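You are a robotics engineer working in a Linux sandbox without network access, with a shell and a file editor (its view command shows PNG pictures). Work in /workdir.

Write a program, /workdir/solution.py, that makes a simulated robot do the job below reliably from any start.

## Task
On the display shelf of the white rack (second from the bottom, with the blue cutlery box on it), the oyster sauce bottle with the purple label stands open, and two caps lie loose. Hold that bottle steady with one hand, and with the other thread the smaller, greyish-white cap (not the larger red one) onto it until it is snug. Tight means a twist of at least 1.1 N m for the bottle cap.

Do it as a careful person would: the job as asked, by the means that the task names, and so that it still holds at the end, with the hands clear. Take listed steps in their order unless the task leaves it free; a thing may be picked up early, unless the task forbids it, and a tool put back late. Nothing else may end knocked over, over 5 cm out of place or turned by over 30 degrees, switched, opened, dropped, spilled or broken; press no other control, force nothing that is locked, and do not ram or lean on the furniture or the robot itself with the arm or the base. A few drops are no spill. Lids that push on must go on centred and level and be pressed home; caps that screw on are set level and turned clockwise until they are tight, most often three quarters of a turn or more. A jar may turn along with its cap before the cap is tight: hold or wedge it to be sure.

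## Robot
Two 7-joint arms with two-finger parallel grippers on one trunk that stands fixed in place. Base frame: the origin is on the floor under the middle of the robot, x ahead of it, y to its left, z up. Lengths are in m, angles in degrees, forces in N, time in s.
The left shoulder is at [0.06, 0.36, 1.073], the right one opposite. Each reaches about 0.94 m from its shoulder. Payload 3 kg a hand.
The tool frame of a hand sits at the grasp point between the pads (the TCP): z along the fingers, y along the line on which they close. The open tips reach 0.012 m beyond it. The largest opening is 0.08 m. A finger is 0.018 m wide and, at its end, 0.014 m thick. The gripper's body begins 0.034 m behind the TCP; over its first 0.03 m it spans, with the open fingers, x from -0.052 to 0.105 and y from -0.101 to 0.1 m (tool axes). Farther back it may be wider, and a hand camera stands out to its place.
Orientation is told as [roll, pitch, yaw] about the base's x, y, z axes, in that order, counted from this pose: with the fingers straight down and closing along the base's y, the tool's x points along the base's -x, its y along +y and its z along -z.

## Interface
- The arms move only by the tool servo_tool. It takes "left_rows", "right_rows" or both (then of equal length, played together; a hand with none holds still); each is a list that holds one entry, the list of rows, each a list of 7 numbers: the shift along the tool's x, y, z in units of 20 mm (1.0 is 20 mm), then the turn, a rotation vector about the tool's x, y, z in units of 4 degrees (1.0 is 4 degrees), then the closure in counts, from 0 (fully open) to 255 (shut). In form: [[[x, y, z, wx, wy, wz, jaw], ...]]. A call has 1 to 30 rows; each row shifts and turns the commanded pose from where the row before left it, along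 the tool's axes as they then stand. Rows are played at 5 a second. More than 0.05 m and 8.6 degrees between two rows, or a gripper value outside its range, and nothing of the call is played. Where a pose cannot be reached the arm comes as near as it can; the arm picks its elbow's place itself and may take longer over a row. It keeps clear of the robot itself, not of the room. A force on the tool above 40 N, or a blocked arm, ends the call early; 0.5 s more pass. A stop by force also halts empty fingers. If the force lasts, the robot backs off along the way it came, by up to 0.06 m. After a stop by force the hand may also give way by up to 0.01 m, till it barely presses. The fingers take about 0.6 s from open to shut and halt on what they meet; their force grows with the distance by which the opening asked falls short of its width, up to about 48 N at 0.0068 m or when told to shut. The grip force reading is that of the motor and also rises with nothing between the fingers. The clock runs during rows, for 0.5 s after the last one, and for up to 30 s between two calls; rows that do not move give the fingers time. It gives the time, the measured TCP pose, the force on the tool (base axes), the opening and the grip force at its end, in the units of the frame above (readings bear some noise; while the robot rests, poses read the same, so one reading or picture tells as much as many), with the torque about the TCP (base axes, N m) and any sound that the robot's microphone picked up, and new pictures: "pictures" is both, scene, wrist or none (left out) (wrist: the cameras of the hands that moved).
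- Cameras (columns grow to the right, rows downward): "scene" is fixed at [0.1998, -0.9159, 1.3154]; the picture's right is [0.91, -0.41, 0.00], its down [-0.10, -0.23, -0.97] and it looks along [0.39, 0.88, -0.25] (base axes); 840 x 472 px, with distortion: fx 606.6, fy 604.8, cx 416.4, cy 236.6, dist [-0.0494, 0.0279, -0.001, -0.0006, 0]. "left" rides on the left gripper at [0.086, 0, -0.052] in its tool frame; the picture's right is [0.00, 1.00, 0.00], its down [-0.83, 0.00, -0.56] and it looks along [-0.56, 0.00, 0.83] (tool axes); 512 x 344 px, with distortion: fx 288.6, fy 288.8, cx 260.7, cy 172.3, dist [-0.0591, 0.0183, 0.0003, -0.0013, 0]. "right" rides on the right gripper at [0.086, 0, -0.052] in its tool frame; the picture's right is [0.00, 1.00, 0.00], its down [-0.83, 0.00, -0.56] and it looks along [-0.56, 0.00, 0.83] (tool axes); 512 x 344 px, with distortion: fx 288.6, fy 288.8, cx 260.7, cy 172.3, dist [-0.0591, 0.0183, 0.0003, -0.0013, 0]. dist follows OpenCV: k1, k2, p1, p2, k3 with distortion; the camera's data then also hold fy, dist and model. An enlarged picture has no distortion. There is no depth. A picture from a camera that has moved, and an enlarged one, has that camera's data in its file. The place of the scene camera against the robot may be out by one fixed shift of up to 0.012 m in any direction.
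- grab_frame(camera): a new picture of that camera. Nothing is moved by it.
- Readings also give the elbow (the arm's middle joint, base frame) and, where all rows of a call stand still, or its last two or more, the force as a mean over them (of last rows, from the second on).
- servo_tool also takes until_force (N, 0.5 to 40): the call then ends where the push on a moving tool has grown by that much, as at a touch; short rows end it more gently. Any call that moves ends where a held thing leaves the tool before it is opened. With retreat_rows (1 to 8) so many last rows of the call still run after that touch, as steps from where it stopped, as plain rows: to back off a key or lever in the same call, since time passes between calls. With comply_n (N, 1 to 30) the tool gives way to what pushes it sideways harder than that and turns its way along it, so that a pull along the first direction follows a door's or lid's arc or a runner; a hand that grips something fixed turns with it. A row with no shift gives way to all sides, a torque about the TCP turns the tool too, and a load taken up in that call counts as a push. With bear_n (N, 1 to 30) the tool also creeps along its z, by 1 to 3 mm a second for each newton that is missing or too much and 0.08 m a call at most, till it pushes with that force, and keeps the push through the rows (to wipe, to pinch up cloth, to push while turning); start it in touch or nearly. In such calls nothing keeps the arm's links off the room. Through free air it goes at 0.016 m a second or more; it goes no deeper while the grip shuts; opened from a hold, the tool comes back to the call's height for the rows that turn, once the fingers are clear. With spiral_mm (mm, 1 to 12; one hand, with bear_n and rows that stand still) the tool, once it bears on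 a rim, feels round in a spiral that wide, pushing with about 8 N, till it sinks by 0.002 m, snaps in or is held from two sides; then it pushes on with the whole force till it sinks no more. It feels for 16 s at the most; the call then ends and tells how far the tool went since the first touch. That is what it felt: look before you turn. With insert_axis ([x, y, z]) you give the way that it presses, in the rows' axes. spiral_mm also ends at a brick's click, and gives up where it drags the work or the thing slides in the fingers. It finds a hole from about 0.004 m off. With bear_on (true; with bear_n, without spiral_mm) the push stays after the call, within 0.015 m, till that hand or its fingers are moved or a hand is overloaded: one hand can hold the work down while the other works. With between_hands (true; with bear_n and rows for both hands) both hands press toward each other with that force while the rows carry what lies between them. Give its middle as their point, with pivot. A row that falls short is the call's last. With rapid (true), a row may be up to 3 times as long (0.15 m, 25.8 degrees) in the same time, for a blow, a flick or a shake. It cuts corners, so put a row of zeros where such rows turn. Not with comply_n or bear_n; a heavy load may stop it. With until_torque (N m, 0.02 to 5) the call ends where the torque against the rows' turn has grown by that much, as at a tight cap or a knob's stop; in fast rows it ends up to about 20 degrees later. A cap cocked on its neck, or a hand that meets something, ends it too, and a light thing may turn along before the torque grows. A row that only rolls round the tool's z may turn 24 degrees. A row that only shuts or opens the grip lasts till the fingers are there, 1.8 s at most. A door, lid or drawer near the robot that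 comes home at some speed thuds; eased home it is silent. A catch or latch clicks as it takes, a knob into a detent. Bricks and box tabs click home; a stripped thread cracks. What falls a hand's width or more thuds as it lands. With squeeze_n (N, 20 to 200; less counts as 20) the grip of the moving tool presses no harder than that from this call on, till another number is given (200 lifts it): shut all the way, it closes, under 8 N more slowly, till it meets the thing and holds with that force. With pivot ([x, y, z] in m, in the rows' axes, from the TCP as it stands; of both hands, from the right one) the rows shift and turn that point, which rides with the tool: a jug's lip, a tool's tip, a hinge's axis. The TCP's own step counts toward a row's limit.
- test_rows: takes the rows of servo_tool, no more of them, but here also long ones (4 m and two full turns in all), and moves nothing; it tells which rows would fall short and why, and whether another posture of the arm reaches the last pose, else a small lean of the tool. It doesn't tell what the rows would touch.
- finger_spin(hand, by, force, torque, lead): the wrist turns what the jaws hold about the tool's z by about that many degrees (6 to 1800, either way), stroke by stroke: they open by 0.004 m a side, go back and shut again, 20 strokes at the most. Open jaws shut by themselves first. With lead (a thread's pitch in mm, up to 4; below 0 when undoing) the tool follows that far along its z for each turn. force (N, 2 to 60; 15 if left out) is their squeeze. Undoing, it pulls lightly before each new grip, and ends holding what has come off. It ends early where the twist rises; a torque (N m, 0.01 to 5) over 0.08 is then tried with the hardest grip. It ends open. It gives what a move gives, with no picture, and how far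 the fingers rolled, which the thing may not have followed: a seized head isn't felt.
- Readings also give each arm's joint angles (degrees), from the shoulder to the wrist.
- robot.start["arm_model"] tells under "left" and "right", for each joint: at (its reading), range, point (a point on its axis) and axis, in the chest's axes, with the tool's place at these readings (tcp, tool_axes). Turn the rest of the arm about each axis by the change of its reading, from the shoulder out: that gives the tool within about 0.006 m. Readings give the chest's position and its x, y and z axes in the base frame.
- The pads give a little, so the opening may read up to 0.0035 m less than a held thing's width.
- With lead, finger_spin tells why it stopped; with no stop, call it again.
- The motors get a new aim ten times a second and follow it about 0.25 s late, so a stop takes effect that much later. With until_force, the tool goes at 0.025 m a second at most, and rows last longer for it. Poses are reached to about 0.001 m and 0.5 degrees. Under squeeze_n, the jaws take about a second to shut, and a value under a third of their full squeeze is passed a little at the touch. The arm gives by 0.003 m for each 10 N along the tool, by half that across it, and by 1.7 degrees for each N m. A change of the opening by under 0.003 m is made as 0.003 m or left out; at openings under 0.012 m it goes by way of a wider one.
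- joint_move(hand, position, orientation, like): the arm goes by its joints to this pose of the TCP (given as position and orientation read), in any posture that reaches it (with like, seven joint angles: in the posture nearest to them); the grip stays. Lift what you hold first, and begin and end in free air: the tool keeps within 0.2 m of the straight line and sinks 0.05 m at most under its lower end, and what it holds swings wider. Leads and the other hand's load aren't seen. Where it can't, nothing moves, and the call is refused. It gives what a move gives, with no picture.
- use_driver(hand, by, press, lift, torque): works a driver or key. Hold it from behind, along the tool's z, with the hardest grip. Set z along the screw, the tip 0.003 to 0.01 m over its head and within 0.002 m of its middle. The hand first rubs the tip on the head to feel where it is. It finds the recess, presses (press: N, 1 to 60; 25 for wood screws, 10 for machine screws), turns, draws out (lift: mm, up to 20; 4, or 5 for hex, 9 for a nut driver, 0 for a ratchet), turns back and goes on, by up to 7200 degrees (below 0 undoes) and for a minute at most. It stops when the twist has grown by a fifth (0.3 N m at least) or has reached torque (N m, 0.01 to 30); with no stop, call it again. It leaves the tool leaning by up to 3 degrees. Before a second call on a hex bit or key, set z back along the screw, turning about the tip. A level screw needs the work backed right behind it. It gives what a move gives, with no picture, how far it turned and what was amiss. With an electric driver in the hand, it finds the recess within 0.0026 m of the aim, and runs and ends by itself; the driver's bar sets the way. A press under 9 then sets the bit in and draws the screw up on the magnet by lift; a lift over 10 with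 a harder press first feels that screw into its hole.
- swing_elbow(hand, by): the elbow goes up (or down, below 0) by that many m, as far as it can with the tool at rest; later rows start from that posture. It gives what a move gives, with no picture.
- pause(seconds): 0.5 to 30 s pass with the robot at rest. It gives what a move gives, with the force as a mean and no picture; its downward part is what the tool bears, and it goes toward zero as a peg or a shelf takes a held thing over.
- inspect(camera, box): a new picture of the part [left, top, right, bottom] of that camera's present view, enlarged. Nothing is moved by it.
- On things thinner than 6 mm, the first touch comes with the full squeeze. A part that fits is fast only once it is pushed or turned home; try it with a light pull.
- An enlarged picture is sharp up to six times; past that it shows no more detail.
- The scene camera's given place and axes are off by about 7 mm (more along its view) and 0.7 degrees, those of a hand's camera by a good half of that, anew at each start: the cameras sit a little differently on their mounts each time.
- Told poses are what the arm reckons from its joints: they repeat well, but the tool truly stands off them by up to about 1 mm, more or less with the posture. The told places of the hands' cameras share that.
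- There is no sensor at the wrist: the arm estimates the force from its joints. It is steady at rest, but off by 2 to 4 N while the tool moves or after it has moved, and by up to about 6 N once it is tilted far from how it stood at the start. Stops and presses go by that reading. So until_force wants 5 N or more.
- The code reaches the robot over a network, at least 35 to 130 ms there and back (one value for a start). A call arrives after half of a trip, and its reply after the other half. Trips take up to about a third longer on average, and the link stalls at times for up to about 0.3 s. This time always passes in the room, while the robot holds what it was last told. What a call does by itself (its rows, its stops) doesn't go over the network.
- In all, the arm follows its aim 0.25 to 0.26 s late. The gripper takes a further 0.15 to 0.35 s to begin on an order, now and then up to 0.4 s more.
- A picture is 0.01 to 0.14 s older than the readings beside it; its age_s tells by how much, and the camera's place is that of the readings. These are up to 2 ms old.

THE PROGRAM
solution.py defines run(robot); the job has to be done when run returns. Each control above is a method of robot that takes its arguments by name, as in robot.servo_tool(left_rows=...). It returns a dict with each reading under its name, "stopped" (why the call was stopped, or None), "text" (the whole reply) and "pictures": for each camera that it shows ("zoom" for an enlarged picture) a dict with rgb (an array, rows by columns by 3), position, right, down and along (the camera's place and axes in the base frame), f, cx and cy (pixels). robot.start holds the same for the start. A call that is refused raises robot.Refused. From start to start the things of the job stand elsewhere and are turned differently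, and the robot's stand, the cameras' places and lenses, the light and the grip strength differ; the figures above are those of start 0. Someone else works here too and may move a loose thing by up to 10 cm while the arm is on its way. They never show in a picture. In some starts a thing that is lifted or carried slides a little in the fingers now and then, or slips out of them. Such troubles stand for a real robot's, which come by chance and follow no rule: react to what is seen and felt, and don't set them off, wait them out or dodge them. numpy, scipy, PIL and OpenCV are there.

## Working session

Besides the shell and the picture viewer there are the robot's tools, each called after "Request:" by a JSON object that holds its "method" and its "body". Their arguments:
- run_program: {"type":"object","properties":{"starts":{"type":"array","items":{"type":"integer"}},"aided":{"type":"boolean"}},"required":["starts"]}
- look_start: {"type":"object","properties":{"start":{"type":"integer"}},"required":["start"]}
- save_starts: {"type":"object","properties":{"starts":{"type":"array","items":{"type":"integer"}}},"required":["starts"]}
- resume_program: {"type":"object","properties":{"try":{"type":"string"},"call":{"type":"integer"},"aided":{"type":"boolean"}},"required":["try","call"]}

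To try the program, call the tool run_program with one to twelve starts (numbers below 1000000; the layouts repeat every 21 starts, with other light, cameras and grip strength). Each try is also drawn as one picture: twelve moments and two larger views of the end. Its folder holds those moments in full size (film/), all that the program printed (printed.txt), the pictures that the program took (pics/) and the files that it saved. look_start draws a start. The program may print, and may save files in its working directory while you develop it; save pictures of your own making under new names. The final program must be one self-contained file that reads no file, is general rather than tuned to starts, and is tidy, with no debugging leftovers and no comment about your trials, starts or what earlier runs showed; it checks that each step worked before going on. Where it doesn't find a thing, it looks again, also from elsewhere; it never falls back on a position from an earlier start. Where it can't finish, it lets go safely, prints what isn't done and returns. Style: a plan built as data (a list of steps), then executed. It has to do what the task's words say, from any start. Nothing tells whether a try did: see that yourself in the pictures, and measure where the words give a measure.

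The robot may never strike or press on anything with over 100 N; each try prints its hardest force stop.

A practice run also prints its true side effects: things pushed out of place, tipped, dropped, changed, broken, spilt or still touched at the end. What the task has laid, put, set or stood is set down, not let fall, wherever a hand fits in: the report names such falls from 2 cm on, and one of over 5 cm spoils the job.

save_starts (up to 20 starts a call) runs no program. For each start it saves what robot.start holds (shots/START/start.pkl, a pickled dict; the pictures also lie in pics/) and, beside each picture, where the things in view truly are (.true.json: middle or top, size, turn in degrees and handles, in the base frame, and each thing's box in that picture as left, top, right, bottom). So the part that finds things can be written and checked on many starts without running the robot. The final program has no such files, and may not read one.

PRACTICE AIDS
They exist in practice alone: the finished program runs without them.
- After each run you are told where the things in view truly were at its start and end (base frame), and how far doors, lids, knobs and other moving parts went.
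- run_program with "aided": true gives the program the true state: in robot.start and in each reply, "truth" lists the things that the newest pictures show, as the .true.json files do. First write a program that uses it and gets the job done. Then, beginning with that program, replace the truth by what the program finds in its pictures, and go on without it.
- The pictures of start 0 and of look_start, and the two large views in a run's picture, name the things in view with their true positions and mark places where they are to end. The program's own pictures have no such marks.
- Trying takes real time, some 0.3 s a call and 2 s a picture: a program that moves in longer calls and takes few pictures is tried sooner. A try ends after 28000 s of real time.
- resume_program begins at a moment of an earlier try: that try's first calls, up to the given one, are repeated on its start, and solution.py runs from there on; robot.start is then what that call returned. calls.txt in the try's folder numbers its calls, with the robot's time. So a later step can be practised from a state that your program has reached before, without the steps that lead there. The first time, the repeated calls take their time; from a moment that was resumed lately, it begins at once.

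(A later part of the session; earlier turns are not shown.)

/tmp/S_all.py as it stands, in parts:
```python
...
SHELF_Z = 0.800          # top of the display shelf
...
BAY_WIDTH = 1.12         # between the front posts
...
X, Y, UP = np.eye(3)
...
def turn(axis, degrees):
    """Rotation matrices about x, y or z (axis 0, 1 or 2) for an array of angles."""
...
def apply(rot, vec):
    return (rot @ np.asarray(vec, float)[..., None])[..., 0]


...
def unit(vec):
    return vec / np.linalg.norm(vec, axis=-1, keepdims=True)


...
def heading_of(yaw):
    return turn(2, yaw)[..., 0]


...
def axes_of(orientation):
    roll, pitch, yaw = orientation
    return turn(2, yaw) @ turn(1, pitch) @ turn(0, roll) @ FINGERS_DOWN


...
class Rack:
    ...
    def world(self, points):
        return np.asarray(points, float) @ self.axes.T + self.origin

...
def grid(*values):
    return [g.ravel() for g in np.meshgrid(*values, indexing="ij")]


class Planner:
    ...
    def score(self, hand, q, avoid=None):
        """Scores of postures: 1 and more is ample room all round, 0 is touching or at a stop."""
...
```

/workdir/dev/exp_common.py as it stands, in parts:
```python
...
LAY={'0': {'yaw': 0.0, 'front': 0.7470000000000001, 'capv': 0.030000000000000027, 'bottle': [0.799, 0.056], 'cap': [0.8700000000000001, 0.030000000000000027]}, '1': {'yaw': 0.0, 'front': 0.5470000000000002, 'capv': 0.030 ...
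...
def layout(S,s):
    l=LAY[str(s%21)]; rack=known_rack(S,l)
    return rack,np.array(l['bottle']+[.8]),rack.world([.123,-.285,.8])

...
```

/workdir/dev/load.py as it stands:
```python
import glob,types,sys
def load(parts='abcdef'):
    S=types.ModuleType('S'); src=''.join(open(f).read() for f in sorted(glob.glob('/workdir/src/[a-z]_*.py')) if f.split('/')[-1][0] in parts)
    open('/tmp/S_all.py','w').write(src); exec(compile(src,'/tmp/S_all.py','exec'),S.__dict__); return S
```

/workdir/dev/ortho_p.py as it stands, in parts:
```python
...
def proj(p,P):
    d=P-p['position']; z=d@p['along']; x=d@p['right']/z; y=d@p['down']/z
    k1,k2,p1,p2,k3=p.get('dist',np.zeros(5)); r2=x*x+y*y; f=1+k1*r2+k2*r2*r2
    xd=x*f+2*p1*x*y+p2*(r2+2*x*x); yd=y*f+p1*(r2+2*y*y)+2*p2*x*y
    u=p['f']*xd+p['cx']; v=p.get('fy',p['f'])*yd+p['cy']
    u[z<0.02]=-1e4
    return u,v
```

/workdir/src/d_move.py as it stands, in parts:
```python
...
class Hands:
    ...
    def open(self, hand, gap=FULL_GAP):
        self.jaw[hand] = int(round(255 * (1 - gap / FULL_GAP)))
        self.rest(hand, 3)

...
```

Request:
{"method": "resume_program", "body": {"try": "012_start5", "call": 65, "aided": true}}

```text
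start 5: the program ran to its end; ended at 98 s after 7 calls; force stops 0; side effects: oyster was pushed out of place; oyster is still touched; oyster/cap is still touched; picture: runs/013_start5/film.png
truly, at the start (base frame, m): oyster sauce bottle middle [0.859, -0.056, 0.89], turned 44.0 degrees; magnetic price tag middle [0.647, -0.254, 1.215], turned -90.0 degrees; magnetic price tag middle [0.647, 0.15, 1.215], turned -90.0 degrees; magnetic price tag middle [0.647, -0.086, 1.215], turned -90.0 degrees; magnetic price tag middle [0.647, 0.032, 1.215], turned -90.0 degrees; magnetic price tag middle [0.647, -0.44, 1.215], turned -90.0 degrees; oyster sauce bottle middle [0.736, -0.208, 1.326], turned -100.0 degrees; oyster sauce bottle middle [0.733, -0.321, 1.326], turned -89.0 degrees; sugar jar middle [0.738, -0.441, 1.283], turned -88.0 degrees; rice vinegar bottle middle [0.734, -0.09, 1.357], turned -77.0 degrees; light soy sauce bottle middle [0.735, 0.146, 1.357], turned -77.0 degrees; dark soy sauce bottle middle [0.738, 0.034, 1.357], turned -89.0 degrees; magnetic price tag middle [0.647, -0.558, 1.215], turned -90.0 degrees; sugar jar middle [0.848, -0.438, 1.283], turned -90.0 degrees; rice vinegar bottle middle [0.842, -0.09, 1.357], turned -87.0 degrees; jar lid middle [0.848, -0.438, 1.324], turned -90.0 degrees
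truly, at the end (base frame, m): oyster sauce bottle middle [0.448, 0.109, 0.928], turned 66.0 degrees; bottle cap middle [0.444, 0.134, 1.011], turned -134.0 degrees; magnetic price tag middle [0.647, -0.048, 0.772], turned -90.0 degrees; magnetic price tag middle [0.647, 0.15, 1.215], turned -90.0 degrees; display cutlery box lid middle [0.836, 0.175, 0.868], turned to -0.0 degrees (shut 0.0, open 110.0); cutlery box middle [0.836, 0.176, 0.831], turned -86.0 degrees; light soy sauce bottle middle [0.735, 0.146, 1.357], turned -77.0 degrees; dark soy sauce bottle middle [0.738, 0.034, 1.357], turned -89.0 degrees
truly, parts that move: display cutlery box lid turns from 0 (shut) to 110 (open) degrees: -0 at the start, -0 to -0 on the way, -0 at the end
  [s] t=87 bottle ([0.45, 0.101, 0.927], 85.0, 1) cap ([0.451, 0.101, 1.015], -78.0, 1)
start  [0.4501 0.1014 1.018 ] o [-0.1, -0.3, 109.9] gap 0.0375 F [ 0.7 -0.6  1.8] Tz 0.01 / -0.15 Bz 0.8973 | b ([0.45, 0.101, 0.927], 85.0, 1) c ([0.451, 0.101, 1.015], -78.0, 1)
m0     [0.4509 0.1021 1.0187] o [-0.1, -0.2, 63.6] gap 0.0373 F [3.3 1.3 2.6] Tz 0.93 / -0.99 Bz 0.8968 | b ([0.449, 0.1, 0.928], 75.0, 0) c ([0.449, 0.1, 1.015], -117.0, 0)
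m1     [0.4528 0.1014 1.0191] o [0.2, -0.4, 15.6] gap 0.037 F [4.9 0.1 4. ] Tz 1.01 / -1.06 Bz 0.8965 | b ([0.447, 0.101, 0.928], 65.0, 1) c ([0.446, 0.1, 1.015], -136.0, 1)
f0     [0.454  0.1006 1.0199] o [-0.5, -0.2, -34.2] gap 0.0329 F [ 9.4 -3.   4.3] Tz 0.20 / -0.41 Bz 0.8963 | b ([0.446, 0.103, 0.928], 62.0, 6) c ([0.44, 0.11, 1.014], -138.0, 6)
   >> stopped in row 2 (right hand): the held thing left the tool; the commanded pose is now the measured one
f1     [0.451  0.1011 1.0175] o [0.2, 0.0, -63.5] gap 0.0 F [ 4.   0.5 -1. ] Tz 0.07 / -0.24 Bz 0.8980 | b ([0.448, 0.108, 0.929], 66.0, 15) c ([0.443, 0.13, 1.013], -134.0, 15)
   >> right hand out of reach, approached as far as the arm can: row 2 (row 2: the arm would meet the other arm; short by 0.0 m and 5.0 degrees)
r0     [0.4504 0.1015 1.0181] o [0.3, 0.3, -109.2] gap 0.0 F [ 0.9 -0.2 -0.3] Tz -0.03 / -0.35 Bz 0.8969 | b ([0.448, 0.11, 0.927], 66.0, 17) c ([0.444, 0.134, 1.011], -134.0, 17)
   >> right hand out of reach, approached as far as the arm can: row 1 (row 1: joint 7 at its end (1 is at the shoulder); short by 0.0 m and 26.0 degrees)
r1     [0.4507 0.101  1.018 ] o [0.2, 0.2, -109.3] gap 0.0 F [ 1.1  0.2 -0.2] Tz -0.03 / -0.28 Bz 0.8972 | b ([0.448, 0.109, 0.928], 66.0, 17) c ([0.444, 0.134, 1.011], -134.0, 17)
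```

```bash
cd /workdir && python3 - <<'E'
import pickle,numpy as np,cv2
from PIL import Image
ims=[]
for s in (0,2,6,8,9,10,13,14,18,20):
    st=pickle.load(open(f'shots/{s}/start.pkl','rb'))
    print(s,st['left_position'],st['left_orientation'],st['right_position'],st['right_orientation'],st['pictures']['scene']['position'],st['pictures']['left']['f'])
    for h in ('right','left'):
        im=st['pictures'][h]['rgb'][::-1,::-1].copy(); im=cv2.resize(im,(448,301)); cv2.putText(im,f'{s}{h}',(5,20),0,.7,(255,255,0),2); ims.append(im)
Image.fromarray(np.vstack([np.hstack(ims[i:i+4]) for i in range(0,20,4)])).save('dev/m.png')
E
```

```text
0 [0.4643, 0.2616, 1.1174] [0.0, 0.0, -0.1] [0.5795, -0.1928, 1.1967] [0.0, 0.0, 0.0] [ 0.1998 -0.9159  1.3154] 288.6
2 [0.3346, -0.0332, 1.1373] [0.0, 0.0, 0.0] [0.3316, -0.4612, 1.1687] [0.0, 0.0, 0.0] [0.6456 0.3599 1.2289] 288.6
6 [0.406, 0.266, 1.2137] [0.0, 0.0, 0.0] [0.3761, -0.1652, 1.2064] [0.2, 0.0, -0.1] [0.1152 0.6479 1.2545] 288.6
8 [0.4214, 0.2405, 1.1658] [0.0, 0.0, 0.0] [0.5401, -0.1828, 1.2022] [0.0, 0.0, 0.1] [ 0.2259 -0.6048  1.1677] 288.6
9 [0.5079, -0.0771, 1.198] [0.1, 0.1, 0.0] [0.3539, -0.3714, 1.1418] [-0.1, 0.1, 0.0] [1.1824 0.8304 1.8028] 288.6
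10 [0.4475, 0.1884, 1.2051] [0.0, 0.0, 0.0] [0.388, -0.1346, 1.1686] [0.0, 0.0, 0.0] [0.0169 1.1864 1.7518] 288.6
13 [0.4845, -0.0283, 1.1211] [0.0, 0.0, 0.0] [0.2953, -0.3846, 1.1177] [0.0, 0.0, 0.0] [-0.12   -0.6593  1.2443] 288.6
14 [0.385, 0.1421, 1.203] [0.0, 0.1, 0.0] [0.3482, -0.6652, 1.1373] [0.0, 0.0, 0.0] [-0.0553 -0.8818  1.2499] 288.6
18 [0.4299, 0.2237, 1.1232] [0.1, -0.5, 0.1] [0.4351, -0.2143, 1.1662] [0.0, 0.0, 0.0] [ 0.8585 -0.6965  1.1988] 288.6
20 [0.462, 0.1478, 1.1365] [0.0, 0.0, 0.0] [0.5212, -0.186, 1.1512] [0.0, 0.0, 0.0] [0.0689 0.6959 1.542 ] 288.6
```

View /workdir/dev/m.png

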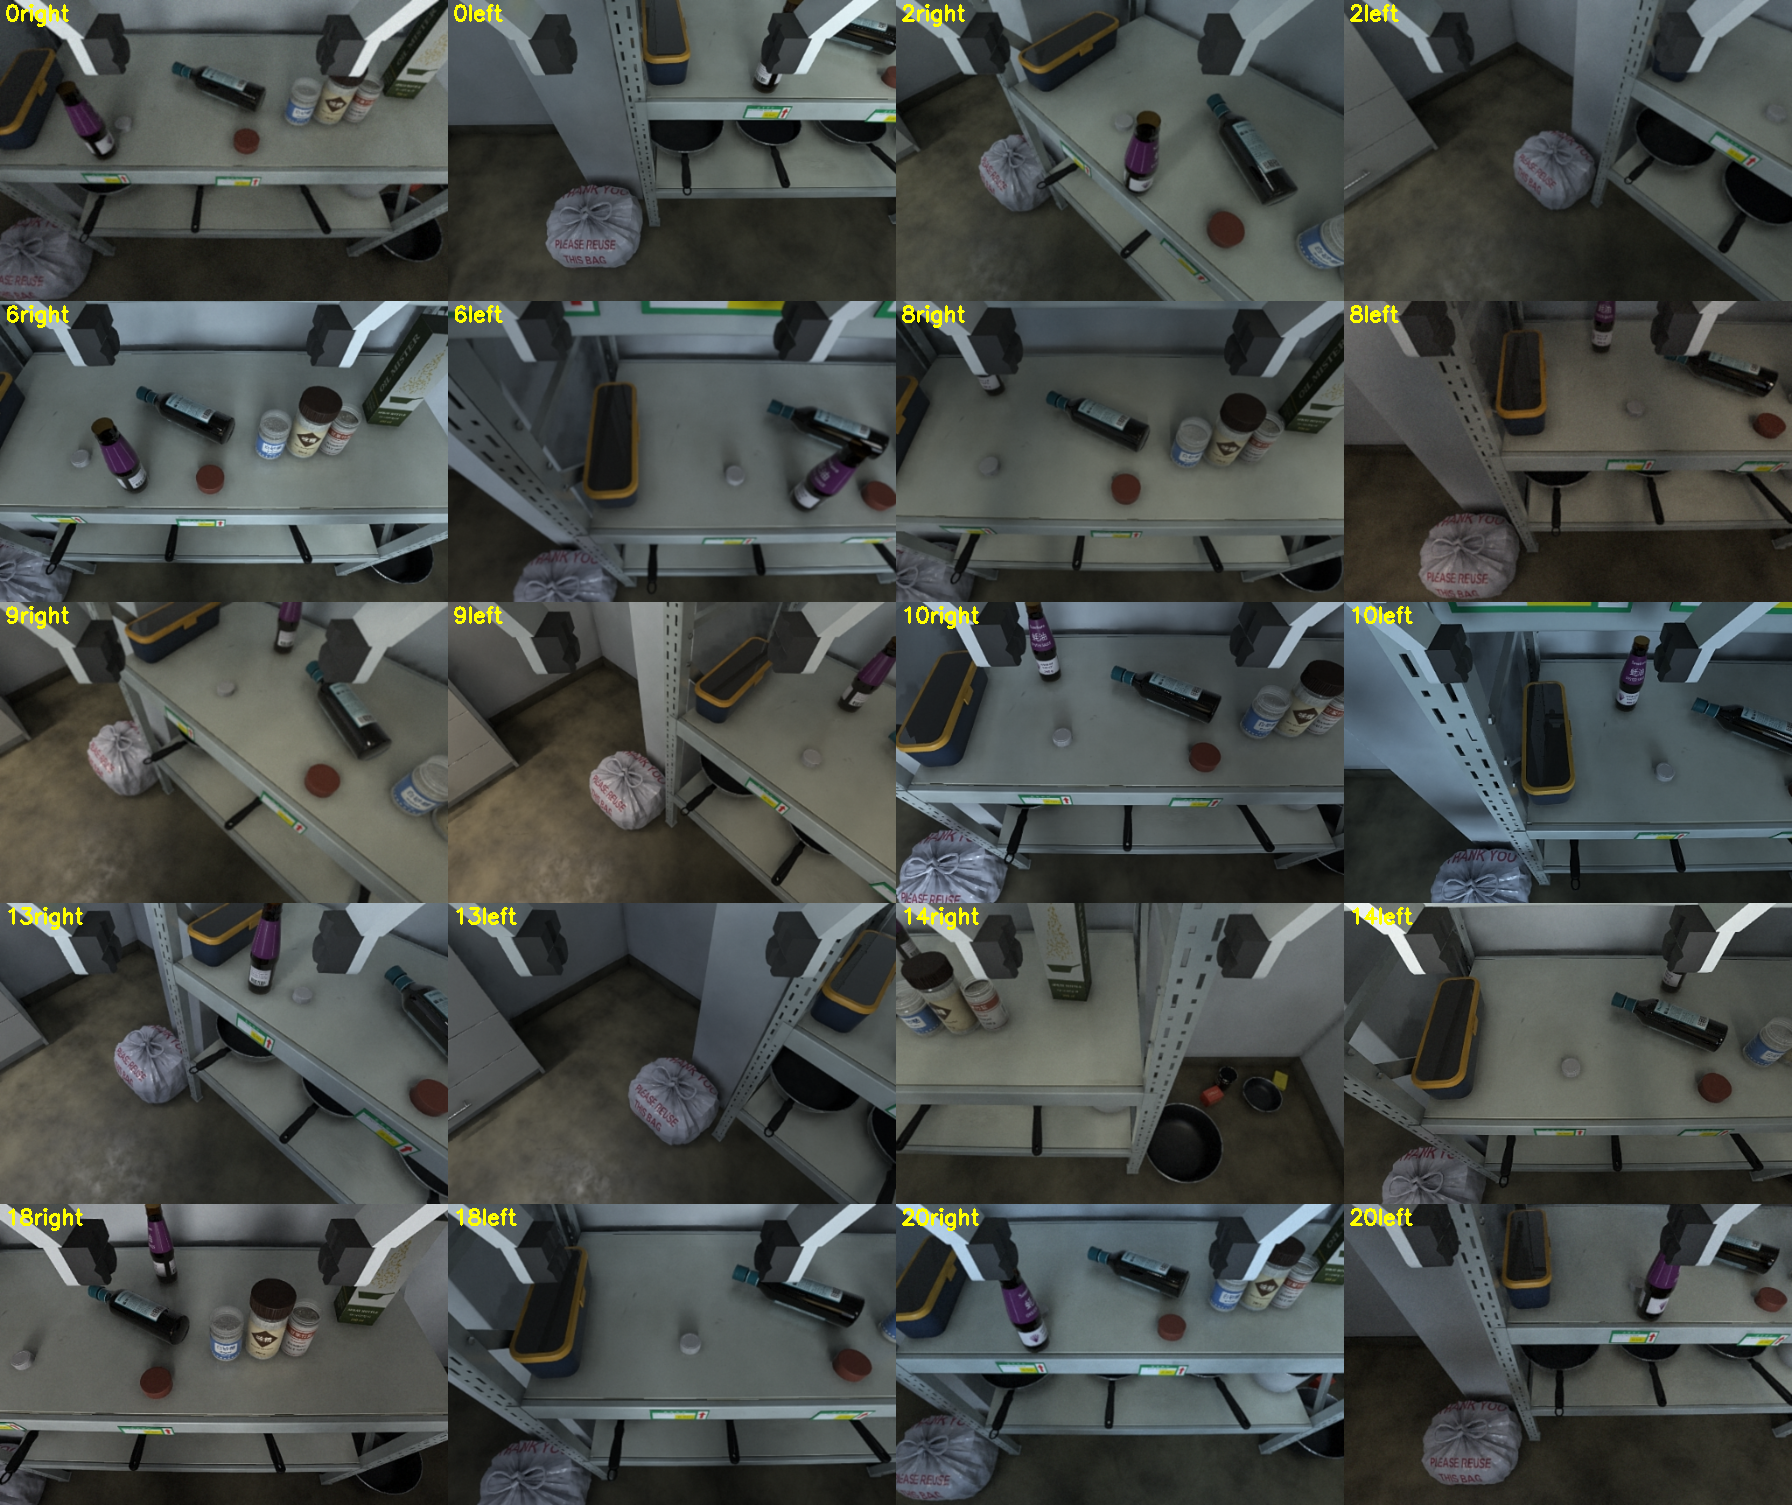

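```bash
cd /workdir && python3 - <<'E'
import pickle,numpy as np,cv2
from PIL import Image
ims=[];A=[]
for s in range(21):
    st=pickle.load(open(f'shots/{s}/start.pkl','rb'))
    for h in ('right','left'):
        p=st['pictures'][h]; A.append(p['rgb'].astype(float))
        if s in (0,2,8,9,10,14): ims.append(cv2.resize(p['rgb'][244:344,40:480],None,fx=2,fy=2,interpolation=cv2.INTER_CUBIC))
    print(s,[ (st['pictures'][h]['f'],st['pictures'][h]['cx'],st['pictures'][h]['cy']) for h in ('left','right')],st['left_finger_gap'],st['right_finger_gap'])
Image.fromarray(np.vstack([np.hstack(ims[i:i+2]) for i in range(0,12,2)])).save('dev/m.png')
E
```

```text
0 [(288.6, 260.7, 172.3), (288.6, 260.7, 172.3)] 0.0799 0.0799
1 [(288.6, 260.7, 172.3), (288.6, 260.7, 172.3)] 0.0801 0.0801
2 [(288.6, 260.7, 172.3), (288.6, 260.7, 172.3)] 0.0799 0.0799
3 [(288.6, 260.7, 172.3), (288.6, 260.7, 172.3)] 0.08 0.08
4 [(288.6, 260.7, 172.3), (288.6, 260.7, 172.3)] 0.08 0.08
5 [(288.6, 260.7, 172.3), (288.6, 260.7, 172.3)] 0.08 0.08
6 [(288.6, 260.7, 172.3), (288.6, 260.7, 172.3)] 0.0799 0.0799
7 [(288.6, 260.7, 172.3), (288.6, 260.7, 172.3)] 0.0799 0.0799
8 [(288.6, 260.7, 172.3), (288.6, 260.7, 172.3)] 0.0799 0.0799
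9 [(288.6, 260.7, 172.3), (288.6, 260.7, 172.3)] 0.0801 0.0801
10 [(288.6, 260.7, 172.3), (288.6, 260.7, 172.3)] 0.08 0.08
11 [(288.6, 260.7, 172.3), (288.6, 260.7, 172.3)] 0.08 0.08
12 [(288.6, 260.7, 172.3), (288.6, 260.7, 172.3)] 0.0799 0.0799
13 [(288.6, 260.7, 172.3), (288.6, 260.7, 172.3)] 0.0799 0.0799
14 [(288.6, 260.7, 172.3), (288.6, 260.7, 172.3)] 0.08 0.08
15 [(288.6, 260.7, 172.3), (288.6, 260.7, 172.3)] 0.0799 0.0799
16 [(288.6, 260.7, 172.3), (288.6, 260.7, 172.3)] 0.0799 0.0799
17 [(288.6, 260.7, 172.3), (288.6, 260.7, 172.3)] 0.08 0.08
18 [(288.6, 260.7, 172.3), (288.6, 260.7, 172.3)] 0.08 0.08
19 [(288.6, 260.7, 172.3), (288.6, 260.7, 172.3)] 0.0801 0.0801
20 [(288.6, 260.7, 172.3), (288.6, 260.7, 172.3)] 0.0801 0.0801
```

View /workdir/dev/m.png

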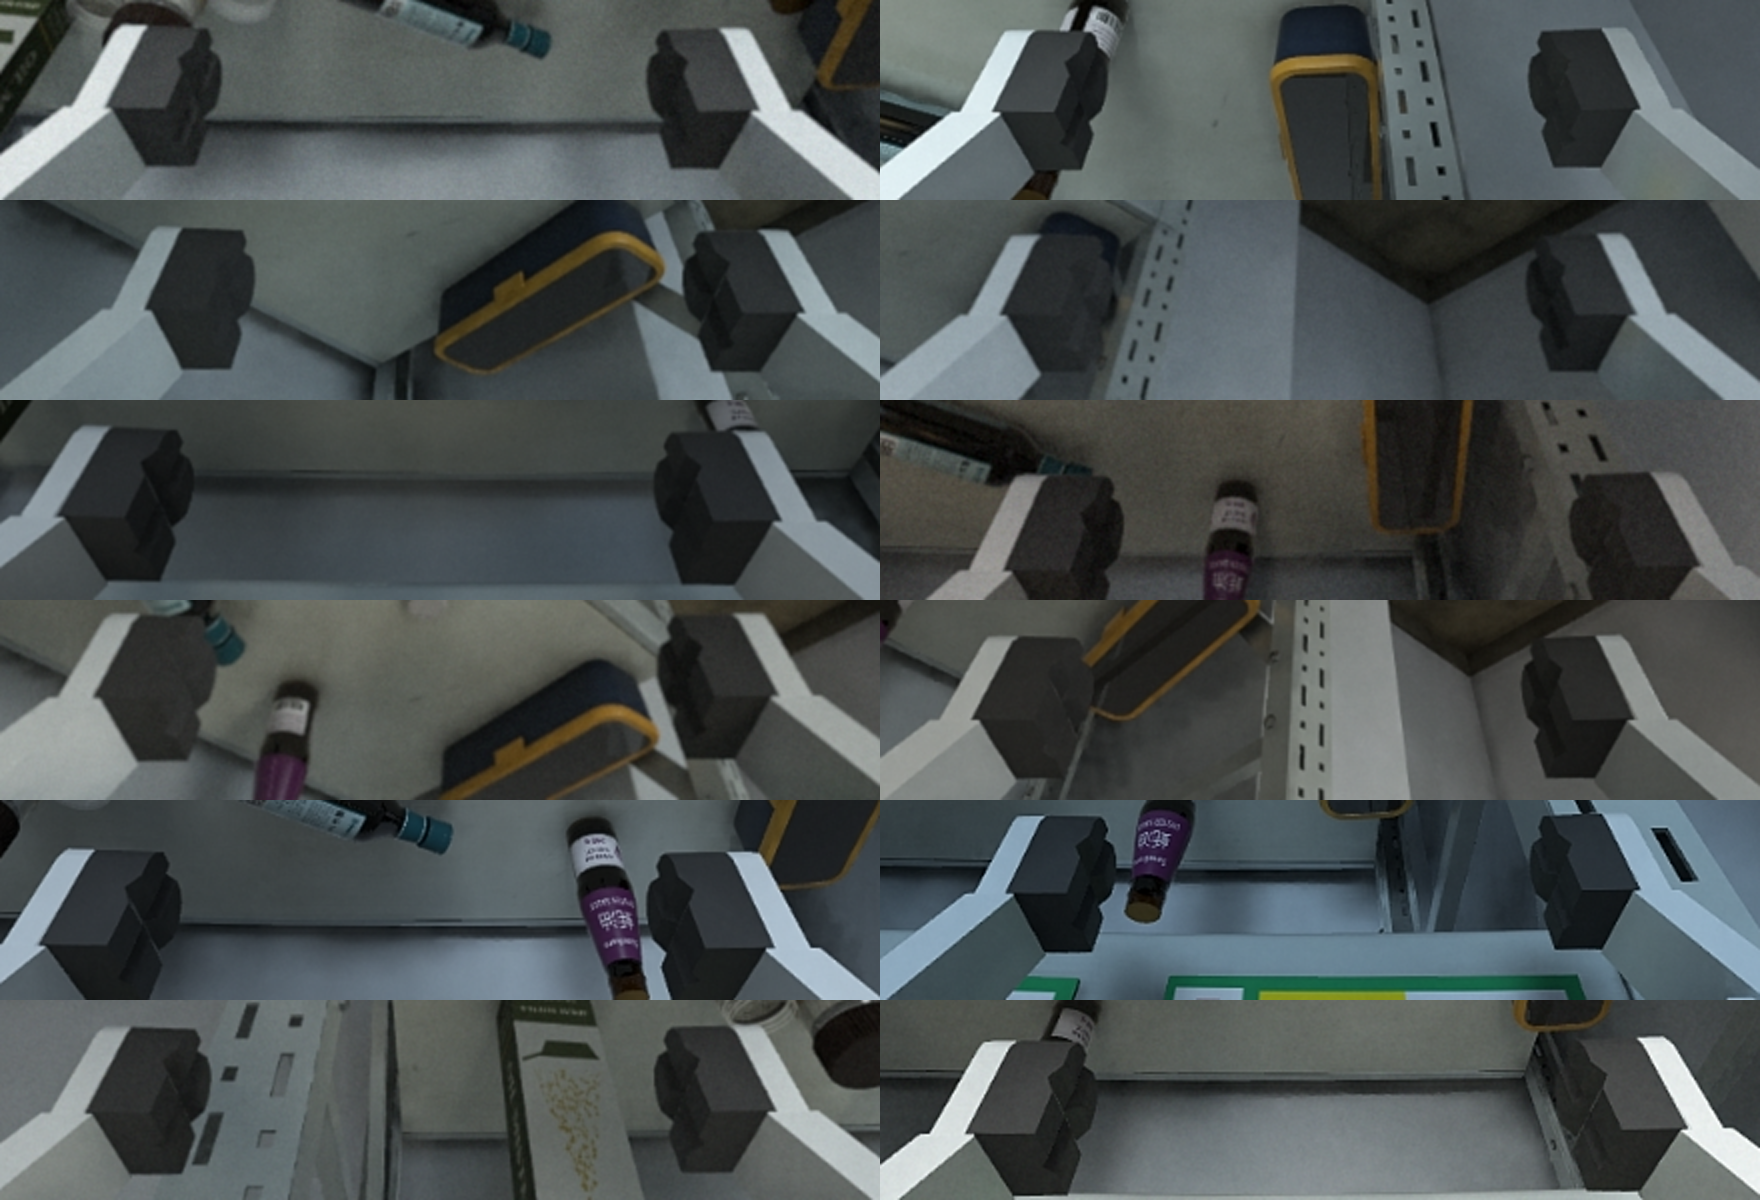

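```bash
cd /workdir/dev && cat > /tmp/t3.py <<'E'
import sys; sys.path.insert(0,'/workdir/dev')
import pickle,numpy as np,cv2,known
from load import load; from ortho_p import proj
from PIL import Image
S=load('ab'); rows=[]
for s in (0,2,6,9,14):
    st=pickle.load(open(f'/workdir/shots/{s}/start.pkl','rb')); rack,_,_=known.layout(S,s)
    z,v=np.meshgrid(np.arange(1.3,.55,-.0025),np.arange(.25,-1.25,-.0025),indexing='ij')
    P=rack.world(np.stack([0*z,v,z],-1)).reshape(-1,3); ims=[]
    for c in ('left','right','scene'):
        p=st['pictures'][c]; a,b=proj(p,P)
        ims.append(cv2.remap(p['rgb'],a.reshape(z.shape).astype('f4'),b.reshape(z.shape).astype('f4'),cv2.INTER_LINEAR))
        ims[-1][::8,100]=255,0,0
    rows.append(np.hstack(ims))
Image.fromarray(np.clip(np.vstack(rows)*1.3,0,255).astype('u1')).save('m.png')
E
python3 /tmp/t3.py
```

```text
(no output)
```

View /workdir/dev/m.png

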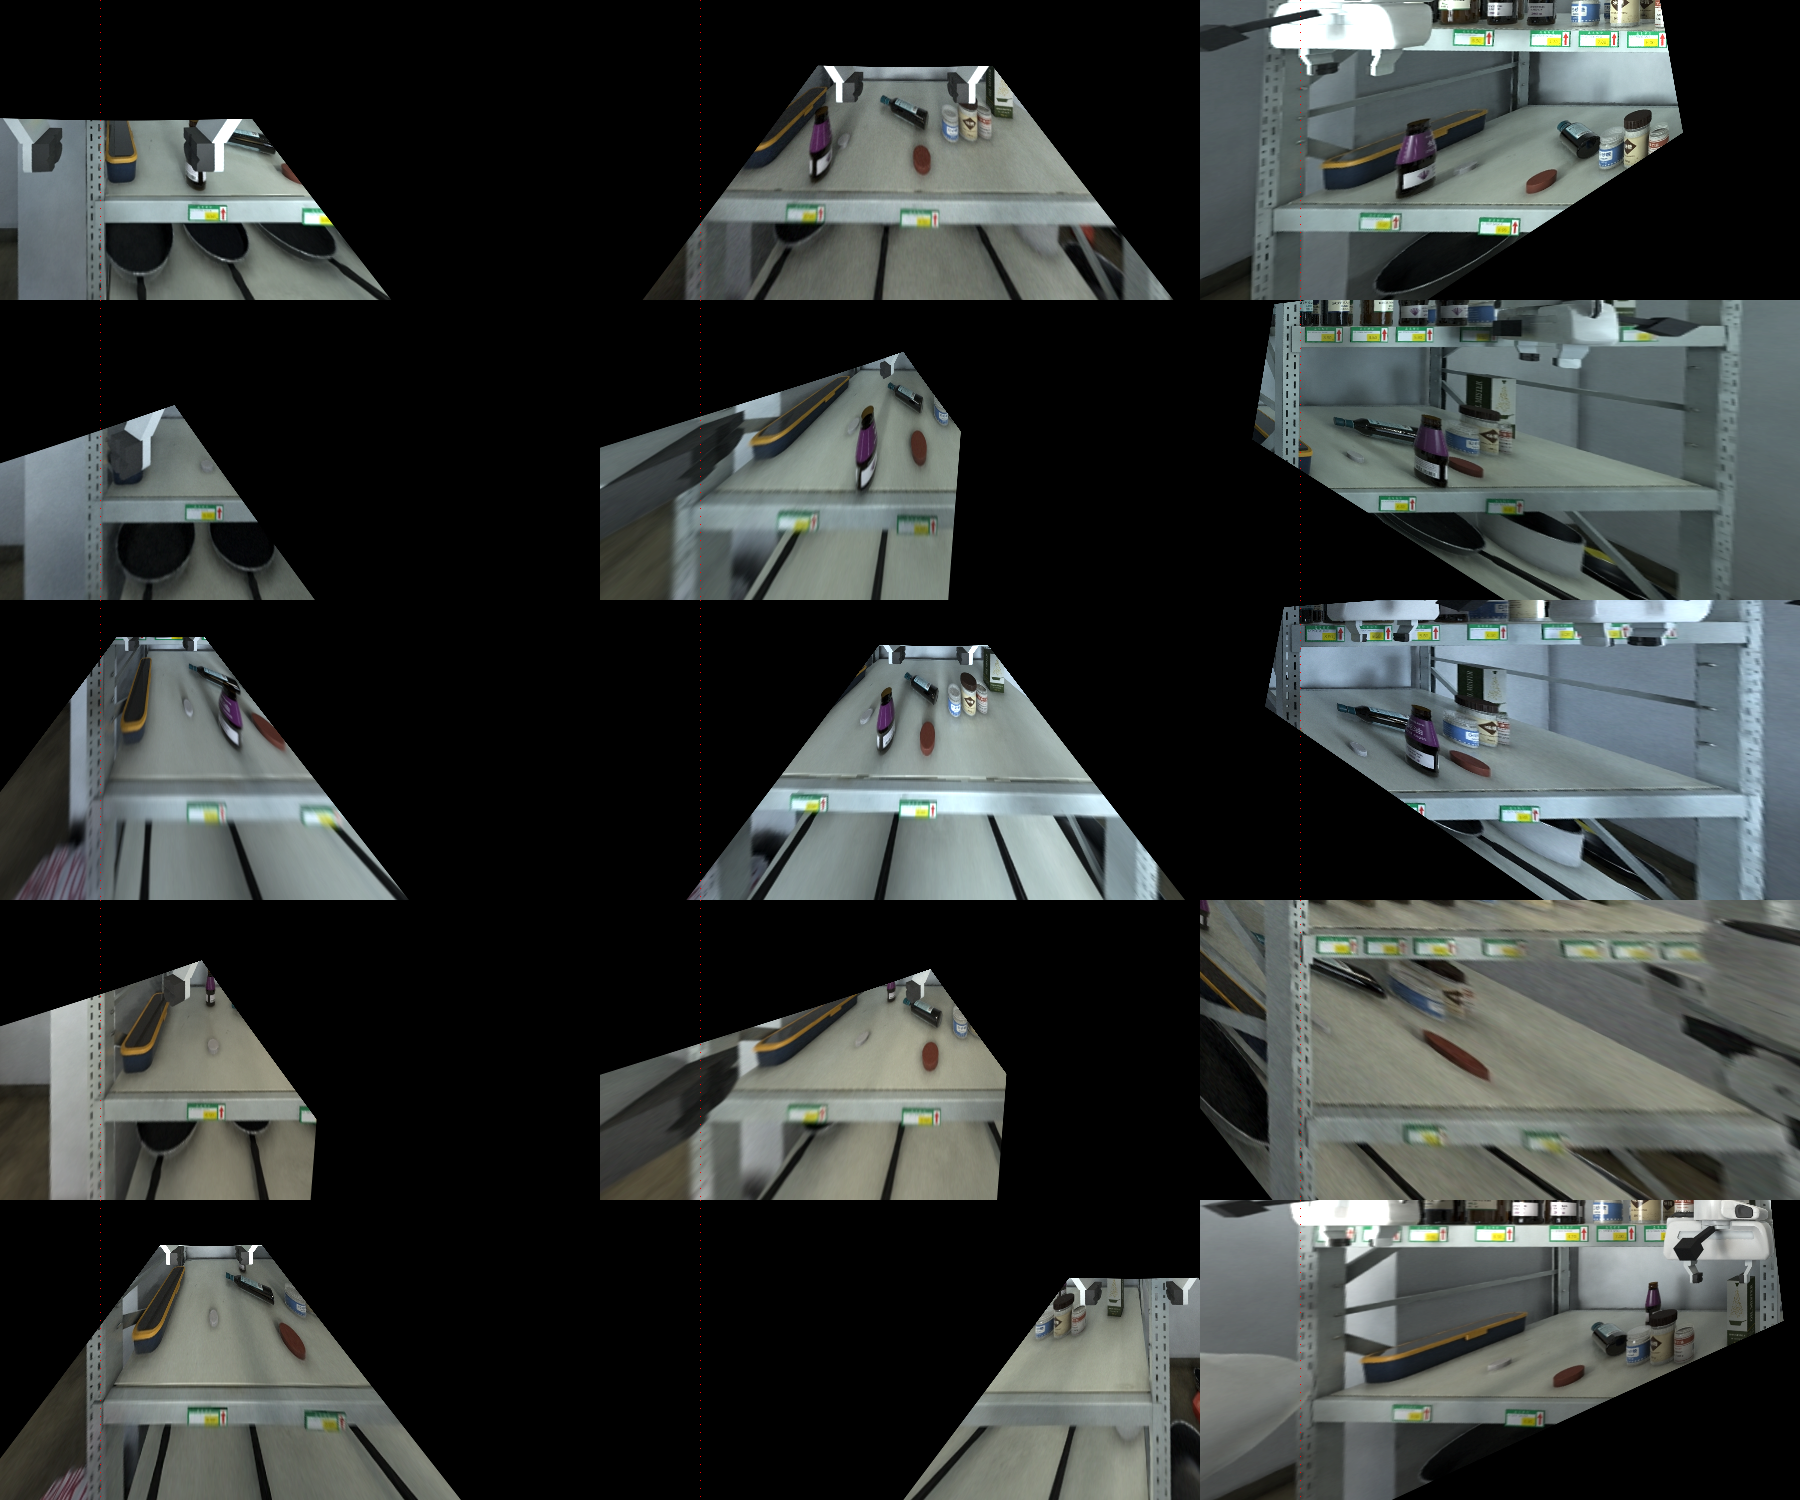

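```bash
cd /workdir && cat > src/c_see.py <<'E'


# ---------------------------------------------------------------- seeing
PAD_CORNER = np.array([0.009, 0.048, -0.006])   # where an open finger's dark pad meets its white body
TAG_BANDS = [(0.743, 0.791), (1.196, 1.234)]    # heights at which the beams carry green price tags
POST_WIDTH = 0.04


def blurred(image, sigma):
    return cv2.GaussianBlur(image, (0, 0), sigma)


def mean_seen(values, axis=-1, least=0.5):
    """The mean of the values that are not NaN; NaN where fewer than that share is left."""
    seen = np.isfinite(values)
    count = seen.sum(axis)
    total = np.where(seen, values, 0).sum(axis)
    return np.where(count >= max(1, least * values.shape[axis]), total / np.maximum(count, 1), np.nan)


def climb(score, guess, reach, rounds, count=9):
    """Searches ever finer grids round guess for the best score; gives that place and its score."""
    best, reach = np.array(guess, float), np.array(reach, float)
    for _ in range(rounds):
        tries = best + np.stack(grid(*[np.linspace(-r, r, count) for r in reach]), -1)
        scores = np.nan_to_num(score(tries), nan=-1e9)
        best, reach, count = tries[scores.argmax()], reach * 2.6 / (count - 1), 7
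    return best, scores.max()


class View:
    """One picture, its camera and the colour measures taken from it."""

    def __init__(self, picture, shift=(0, 0, 0), fingers=True):
        self.axes = np.stack([picture[k] for k in ("right", "down", "along")], -1)
        self.place = np.array(picture["position"]) + self.axes @ shift
        self.focus = np.array([picture["f"], picture.get("fy", picture["f"])])
        self.centre = np.array([picture["cx"], picture["cy"]])
        self.dist = np.array(picture.get("dist", np.zeros(5)), float)
        self.fingers = fingers
        self.rgb = picture["rgb"].astype(np.float32)
        red, green, blue = np.moveaxis(blurred(self.rgb, 0.8), -1, 0)
        light = (red + green + blue) / 3 + 12
        self.light = np.log(light)
        self.magenta = (red + blue) / 2 - green
        self.purple = (np.minimum(red, blue) - green) / light
        self.green = (green - np.maximum(red, blue)) / light

    def pixels(self, points):
        x, y, z = np.moveaxis((points - self.place) @ self.axes, -1, 0)
        z = np.where(z > np.maximum(0.02, 0.6 * np.hypot(x, y)), z, np.nan)
        x, y = x / z, y / z
        k1, k2, p1, p2, _ = self.dist
        r2 = x * x + y * y
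        bulge = 1 + k1 * r2 + k2 * r2 * r2
        return self.centre + self.focus * np.stack([x * bulge + 2 * p1 * x * y + p2 * (r2 + 2 * x * x),
                                                    y * bulge + 2 * p2 * x * y + p1 * (r2 + 2 * y * y)], -1)

    def rays(self, pixels):
        flat = (np.asarray(pixels, float) - self.centre) / self.focus
        flat = cv2.undistortPoints(flat.reshape(-1, 1, 2), np.eye(3), self.dist)[:, 0]
        return np.column_stack([flat, np.ones(len(flat))]) @ self.axes.T

    def at(self, image, pixels):
        column, row = np.moveaxis(np.nan_to_num(pixels, nan=-9), -1, 0)
        return ndimage.map_coordinates(image, [row, column], order=1, cval=np.nan)

    def sample(self, image, points):
        """The image's values at these points of the room; NaN outside it and behind the open fingers."""
        pixels = self.pixels(points)
        values = self.at(image, pixels)
        if self.fingers:
            across, down = np.moveaxis((pixels - self.centre) / self.focus, -1, 0)
            values[(down > 0.24) & (np.abs(across) > 0.3) & (np.abs(across) < 0.45 + 1.1 * down)] = np.nan
        return values


def pad_corner(view, pose, side):
    """The pixel of one open finger's pad corner."""
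    corner = PAD_CORNER * [1, side, 1]
    ends = view.pixels(pose[0] + (corner + np.array([0 * X, 0.013 * UP, -0.013 * X])) @ pose[1].T)
    edges = ends[1:] - ends[0]
    line = np.linspace(0.15, 1, 14)[:, None, None] * edges
    outward = unit(edges[:, ::-1] * [1, -1])
    outward = 1.3 * outward * np.sign(outward[:, :1]) * side

    def contrast(tries):
        on = tries[:, None, None] + line
        return (view.at(view.light, on + outward) - view.at(view.light, on - outward))

    return climb(lambda tries: np.sqrt(np.maximum(mean_seen(contrast(tries), 1), 0)).prod(-1), ends[0], [42, 42], 5, 57)


def mount_shift(picture, pose):
    """How far a hand's camera sits off its told place, in its own axes, judged by the open fingers."""
    found = [pad_corner(View(picture), pose, side) for side in (1, -1)]
    corners = pose[0] + (PAD_CORNER * [[1, 1, 1], [1, -1, 1]]) @ pose[1].T
    view = View(picture)
    rays = unit(view.rays([pixel for pixel, _ in found]))
    across = np.eye(3) - rays[:, :, None] * rays[:, None]
    place = np.linalg.solve(across.sum(0), apply(across, corners).sum(0))
    return (place - view.place) @ view.axes, found


def find_front(views):
    """The yaw and distance of the rack's front, from its price tags and the lines of its beams."""
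    places, rays, weights = [], [], []
    for view in views:
        pixels = np.argwhere(view.green > 0.2)[:, ::-1]
        if len(pixels) > 20:
            pixels = pixels[::len(pixels) // 250 + 1]
            rays.append(view.rays(pixels))
            places.append(np.tile(view.place, (len(pixels), 1)))
    if not rays:
        return None
    places, rays = np.concatenate(places), np.concatenate(rays)

    def tagged(tries):
        normal = heading_of(tries[:, 0])
        far = (tries[:, 1:] - normal @ places.T) / (normal @ rays.T)
        z = places[:, 2] + far * rays[:, 2]
        inside = sum(np.exp(-((2 * z - low - high) / (high - low + 0.012)) ** 4) for low, high in TAG_BANDS)
        return (inside * (far > 0)).sum(-1)

    (yaw, front), count = climb(tagged, [0, 0.7], [80, 0.4], 3, 81)
    v, u = np.meshgrid(np.arange(-0.9, 0.9, 0.01), np.arange(-0.1, 0.1, 0.002))

    def lined(tries):
        spots = np.einsum("nij,abj->nabi", turn(2, tries[:, 0]), np.stack([front + u, v, SHELF_Z + 0 * u], -1))
        steps = [np.clip(np.diff(view.sample(view.light, spots), axis=1), -0.1, 0.1) for view in views if view.fingers]
        return sum((np.nansum(step, -1) ** 2).sum(-1) for step in steps)

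    yaw = climb(lined, [yaw], [6], 2, 17)[0][0]
    front = climb(lambda tries: tagged(np.column_stack([0 * tries + yaw, tries])), [front], [0.08], 2, 41)[0][0]
    return yaw, front, count


def find_left_post(views, yaw, front):
    """How far to the left the bay ends, from the slots in the two front posts."""
    z, v = np.meshgrid(np.arange(0.6, 1.3, 0.0025), np.arange(-1.4, 1.4, 0.0025), indexing="ij")
    spots = np.stack([front + 0 * v, v, z], -1) @ turn(2, yaw).T
    slotted = 0
    for view in views:
        face = view.sample(view.light, spots)
        plain = np.nan_to_num(face).astype(np.float32)
        slots = np.minimum(*[cv2.morphologyEx(plain, cv2.MORPH_BLACKHAT, np.ones(size)) for size in ((17, 1), (1, 5))])
        slots = np.where(np.isfinite(face), np.minimum(slots, 0.15), np.nan)
        slots = mean_seen(slots.reshape(-1, 20, slots.shape[1]), 1, 0.9)
        seen = np.isfinite(slots)
        slots = np.where(seen, ndimage.uniform_filter1d(np.nan_to_num(slots), 12), 9)
        lower = np.take_along_axis(np.sort(slots, 0), seen.sum(0)[None] // 3, 0)[0]
        slotted = slotted + np.where(seen.sum(0) >= 4, lower, 0)
    both = slotted + np.interp(v[0] - BAY_WIDTH - POST_WIDTH, v[0], slotted)
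    middle = v[0] - (BAY_WIDTH + POST_WIDTH) / 2
    both = np.where(np.abs(middle) < 0.6, both, 0)
    return v[0, both.argmax()] - POST_WIDTH / 2, both.max(), np.sort(both[np.abs(v[0] - v[0, both.argmax()]) > 0.05])[-1]
E
cat > dev/tsee.py <<'E'
import time,sys,pickle,numpy as np
from load import load; from known import *
np.set_printoptions(suppress=True,linewidth=200,precision=1)
S=load('abc'); sh=[]
for s in (map(int,sys.argv[1:]) if len(sys.argv)>1 else range(21)):
    st=pickle.load(open(f'../shots/{s}/start.pkl','rb')); t=time.time(); views=[]; o=''
    for h in S.OTHER:
        pose=np.array(st[h+'_position']),S.axes_of(st[h+'_orientation'])
        d,f=S.mount_shift(st['pictures'][h],pose); sh.append(d); o+=' %s %.2f %.2f dv %.1f'%(d*1000,f[0][1],f[1][1],f[0][0][1]-f[1][0][1])
        views.append(S.View(st['pictures'][h],d))
    views.append(S.View(st['pictures']['scene'],fingers=False))
    yaw,front,n=S.find_front(views); l=LAY[str(s)]; left=S.find_left_post(views,yaw,front)
    print(s,o,'| yaw %.1f front %.3f n %d left %.3f (%.3f %.3f) %.1fs'%(yaw-l['yaw'],front-l['front'],n,left[0]-l['capv']-.285,left[1],left[2],time.time()-t))
print(np.mean(sh,0)*1000,np.std(sh,0)*1000)
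E
cd dev; python3 tsee.py
```

```text
0  [ 0.5  2.1 -2.2] 0.85 0.82 dv -1.3 [ 1.4  0.7 -1.8] 0.77 0.76 dv 0.7 | yaw -0.1 front -0.003 n 420 left -0.005 (0.042 0.016) 0.8s
1  [0.3 4.4 6.5] 0.82 0.77 dv 1.4 [0.9 2.2 3. ] 0.84 0.80 dv 0.9 | yaw -0.1 front 0.005 n 519 left 0.002 (0.049 0.018) 0.7s
2  [ 1.4  0.7 -4.4] 0.75 0.86 dv -0.3 [-5.5  0.8 -0.7] 0.74 0.86 dv 2.5 | yaw 0.1 front 0.003 n 357 left -0.000 (0.065 0.019) 0.5s
3  [-5.2  1.9  7. ] 0.65 0.30 dv 39.2 [-1.5 -0.8  7. ] 0.80 0.75 dv -0.3 | yaw 0.0 front 0.011 n 526 left -0.005 (0.073 0.018) 0.7s
4  [ 0.7  2.  -1.1] 0.75 0.68 dv -1.1 [2.8 0.6 0.2] 0.85 0.75 dv -2.0 | yaw 0.2 front 0.001 n 544 left 0.535 (0.036 0.015) 0.8s
5  [1.1 0.8 2.9] 0.85 0.82 dv -0.1 [-2.4 -0.5  2.1] 0.76 0.79 dv -2.8 | yaw 0.3 front 0.004 n 330 left -0.010 (0.060 0.011) 0.5s
6  [ 1.2 -1.7  6. ] 0.72 0.69 dv 0.1 [-2.4 -1.5 -0.3] 0.89 0.90 dv 1.4 | yaw -2.6 front -0.077 n 563 left 0.060 (0.031 0.031) 0.7s
7  [-2.2  0.1 -6.8] 0.85 0.68 dv 1.5 [-2.7  3.3  2.1] 0.68 0.78 dv -0.7 | yaw -0.4 front 0.001 n 375 left 0.002 (0.051 0.015) 0.5s
8  [-5.1 -3.3  3.9] 0.75 0.73 dv -0.5 [3.3 2.9 6.4] 0.82 0.67 dv 1.0 | yaw -0.2 front 0.005 n 447 left 0.002 (0.030 0.017) 0.6s
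9  [ 3.1  1.4 -0.7] 0.82 0.90 dv -0.8 [0.2 4.4 1.9] 0.65 0.83 dv -0.7 | yaw 0.2 front 0.001 n 340 left -0.005 (0.044 0.019) 0.6s
10  [-0.5  2.9 -4.4] 0.99 0.93 dv -1.4 [5.  0.5 8.1] 0.87 0.73 dv -0.3 | yaw 18.9 front -0.027 n 329 left -0.255 (0.030 0.024) 0.6s
11  [-3.   1.5  5.9] 0.83 0.87 dv -0.4 [1.2 1.8 8.7] 0.79 0.74 dv 0.2 | yaw -0.5 front 0.005 n 330 left 0.005 (0.036 0.031) 0.5s
12  [-0.6  7.4  5.8] 0.82 0.81 dv 1.2 [-2.5  2.5  2. ] 0.87 0.89 dv -1.1 | yaw 11.5 front -0.165 n 304 left 0.392 (0.024 0.021) 0.4s
13  [-0.2  2.5  3.7] 0.82 0.91 dv 1.8 [-0.6  1.2  2. ] 0.79 0.95 dv -0.0 | yaw 0.2 front 0.001 n 346 left -0.003 (0.055 0.011) 0.5s
14  [0.4 1.7 5.2] 0.91 0.91 dv -1.7 [1.3 3.5 3.7] 0.78 0.81 dv -1.1 | yaw -0.1 front 0.003 n 325 left -0.008 (0.072 0.015) 0.5s
15  [-2.6  3.1  8.8] 0.69 0.71 dv -0.3 [-2.6  3.9 -0.8] 0.83 0.83 dv -1.6 | yaw 0.4 front -0.047 n 415 left 0.595 (0.040 0.018) 0.5s
16  [1.2 3.8 5.6] 0.92 0.82 dv -0.3 [-0.3  1.3  2.7] 0.88 0.88 dv -0.1 | yaw 0.2 front -0.003 n 300 left -0.033 (0.034 0.021) 0.5s
17  [ 1.1 -0.7 -2.5] 0.81 0.81 dv -0.1 [2.6 0.4 7.1] 0.66 0.59 dv -2.0 | yaw 0.3 front 0.007 n 337 left -0.010 (0.061 0.027) 0.5s
18  [-2.2  3.7 -1.4] 0.89 0.83 dv -0.3 [-1.7  5.6  6.4] 0.86 0.97 dv 0.2 | yaw -0.1 front 0.005 n 256 left -0.003 (0.025 0.016) 0.5s
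19  [  1.3  -2.6 -10.4] 0.70 0.65 dv 0.1 [0.4 1.8 4.2] 0.82 0.74 dv -0.9 | yaw -0.1 front -0.001 n 447 left 0.487 (0.025 0.019) 0.6s
20  [-2.4 -0.6  6. ] 0.77 0.85 dv -1.3 [0.1 2.5 1.3] 0.83 0.80 dv -0.8 | yaw -0.1 front 0.001 n 359 left 0.005 (0.070 0.026) 0.7s
[-0.4  1.6  2.3] [2.3 2.1 4.3]
```

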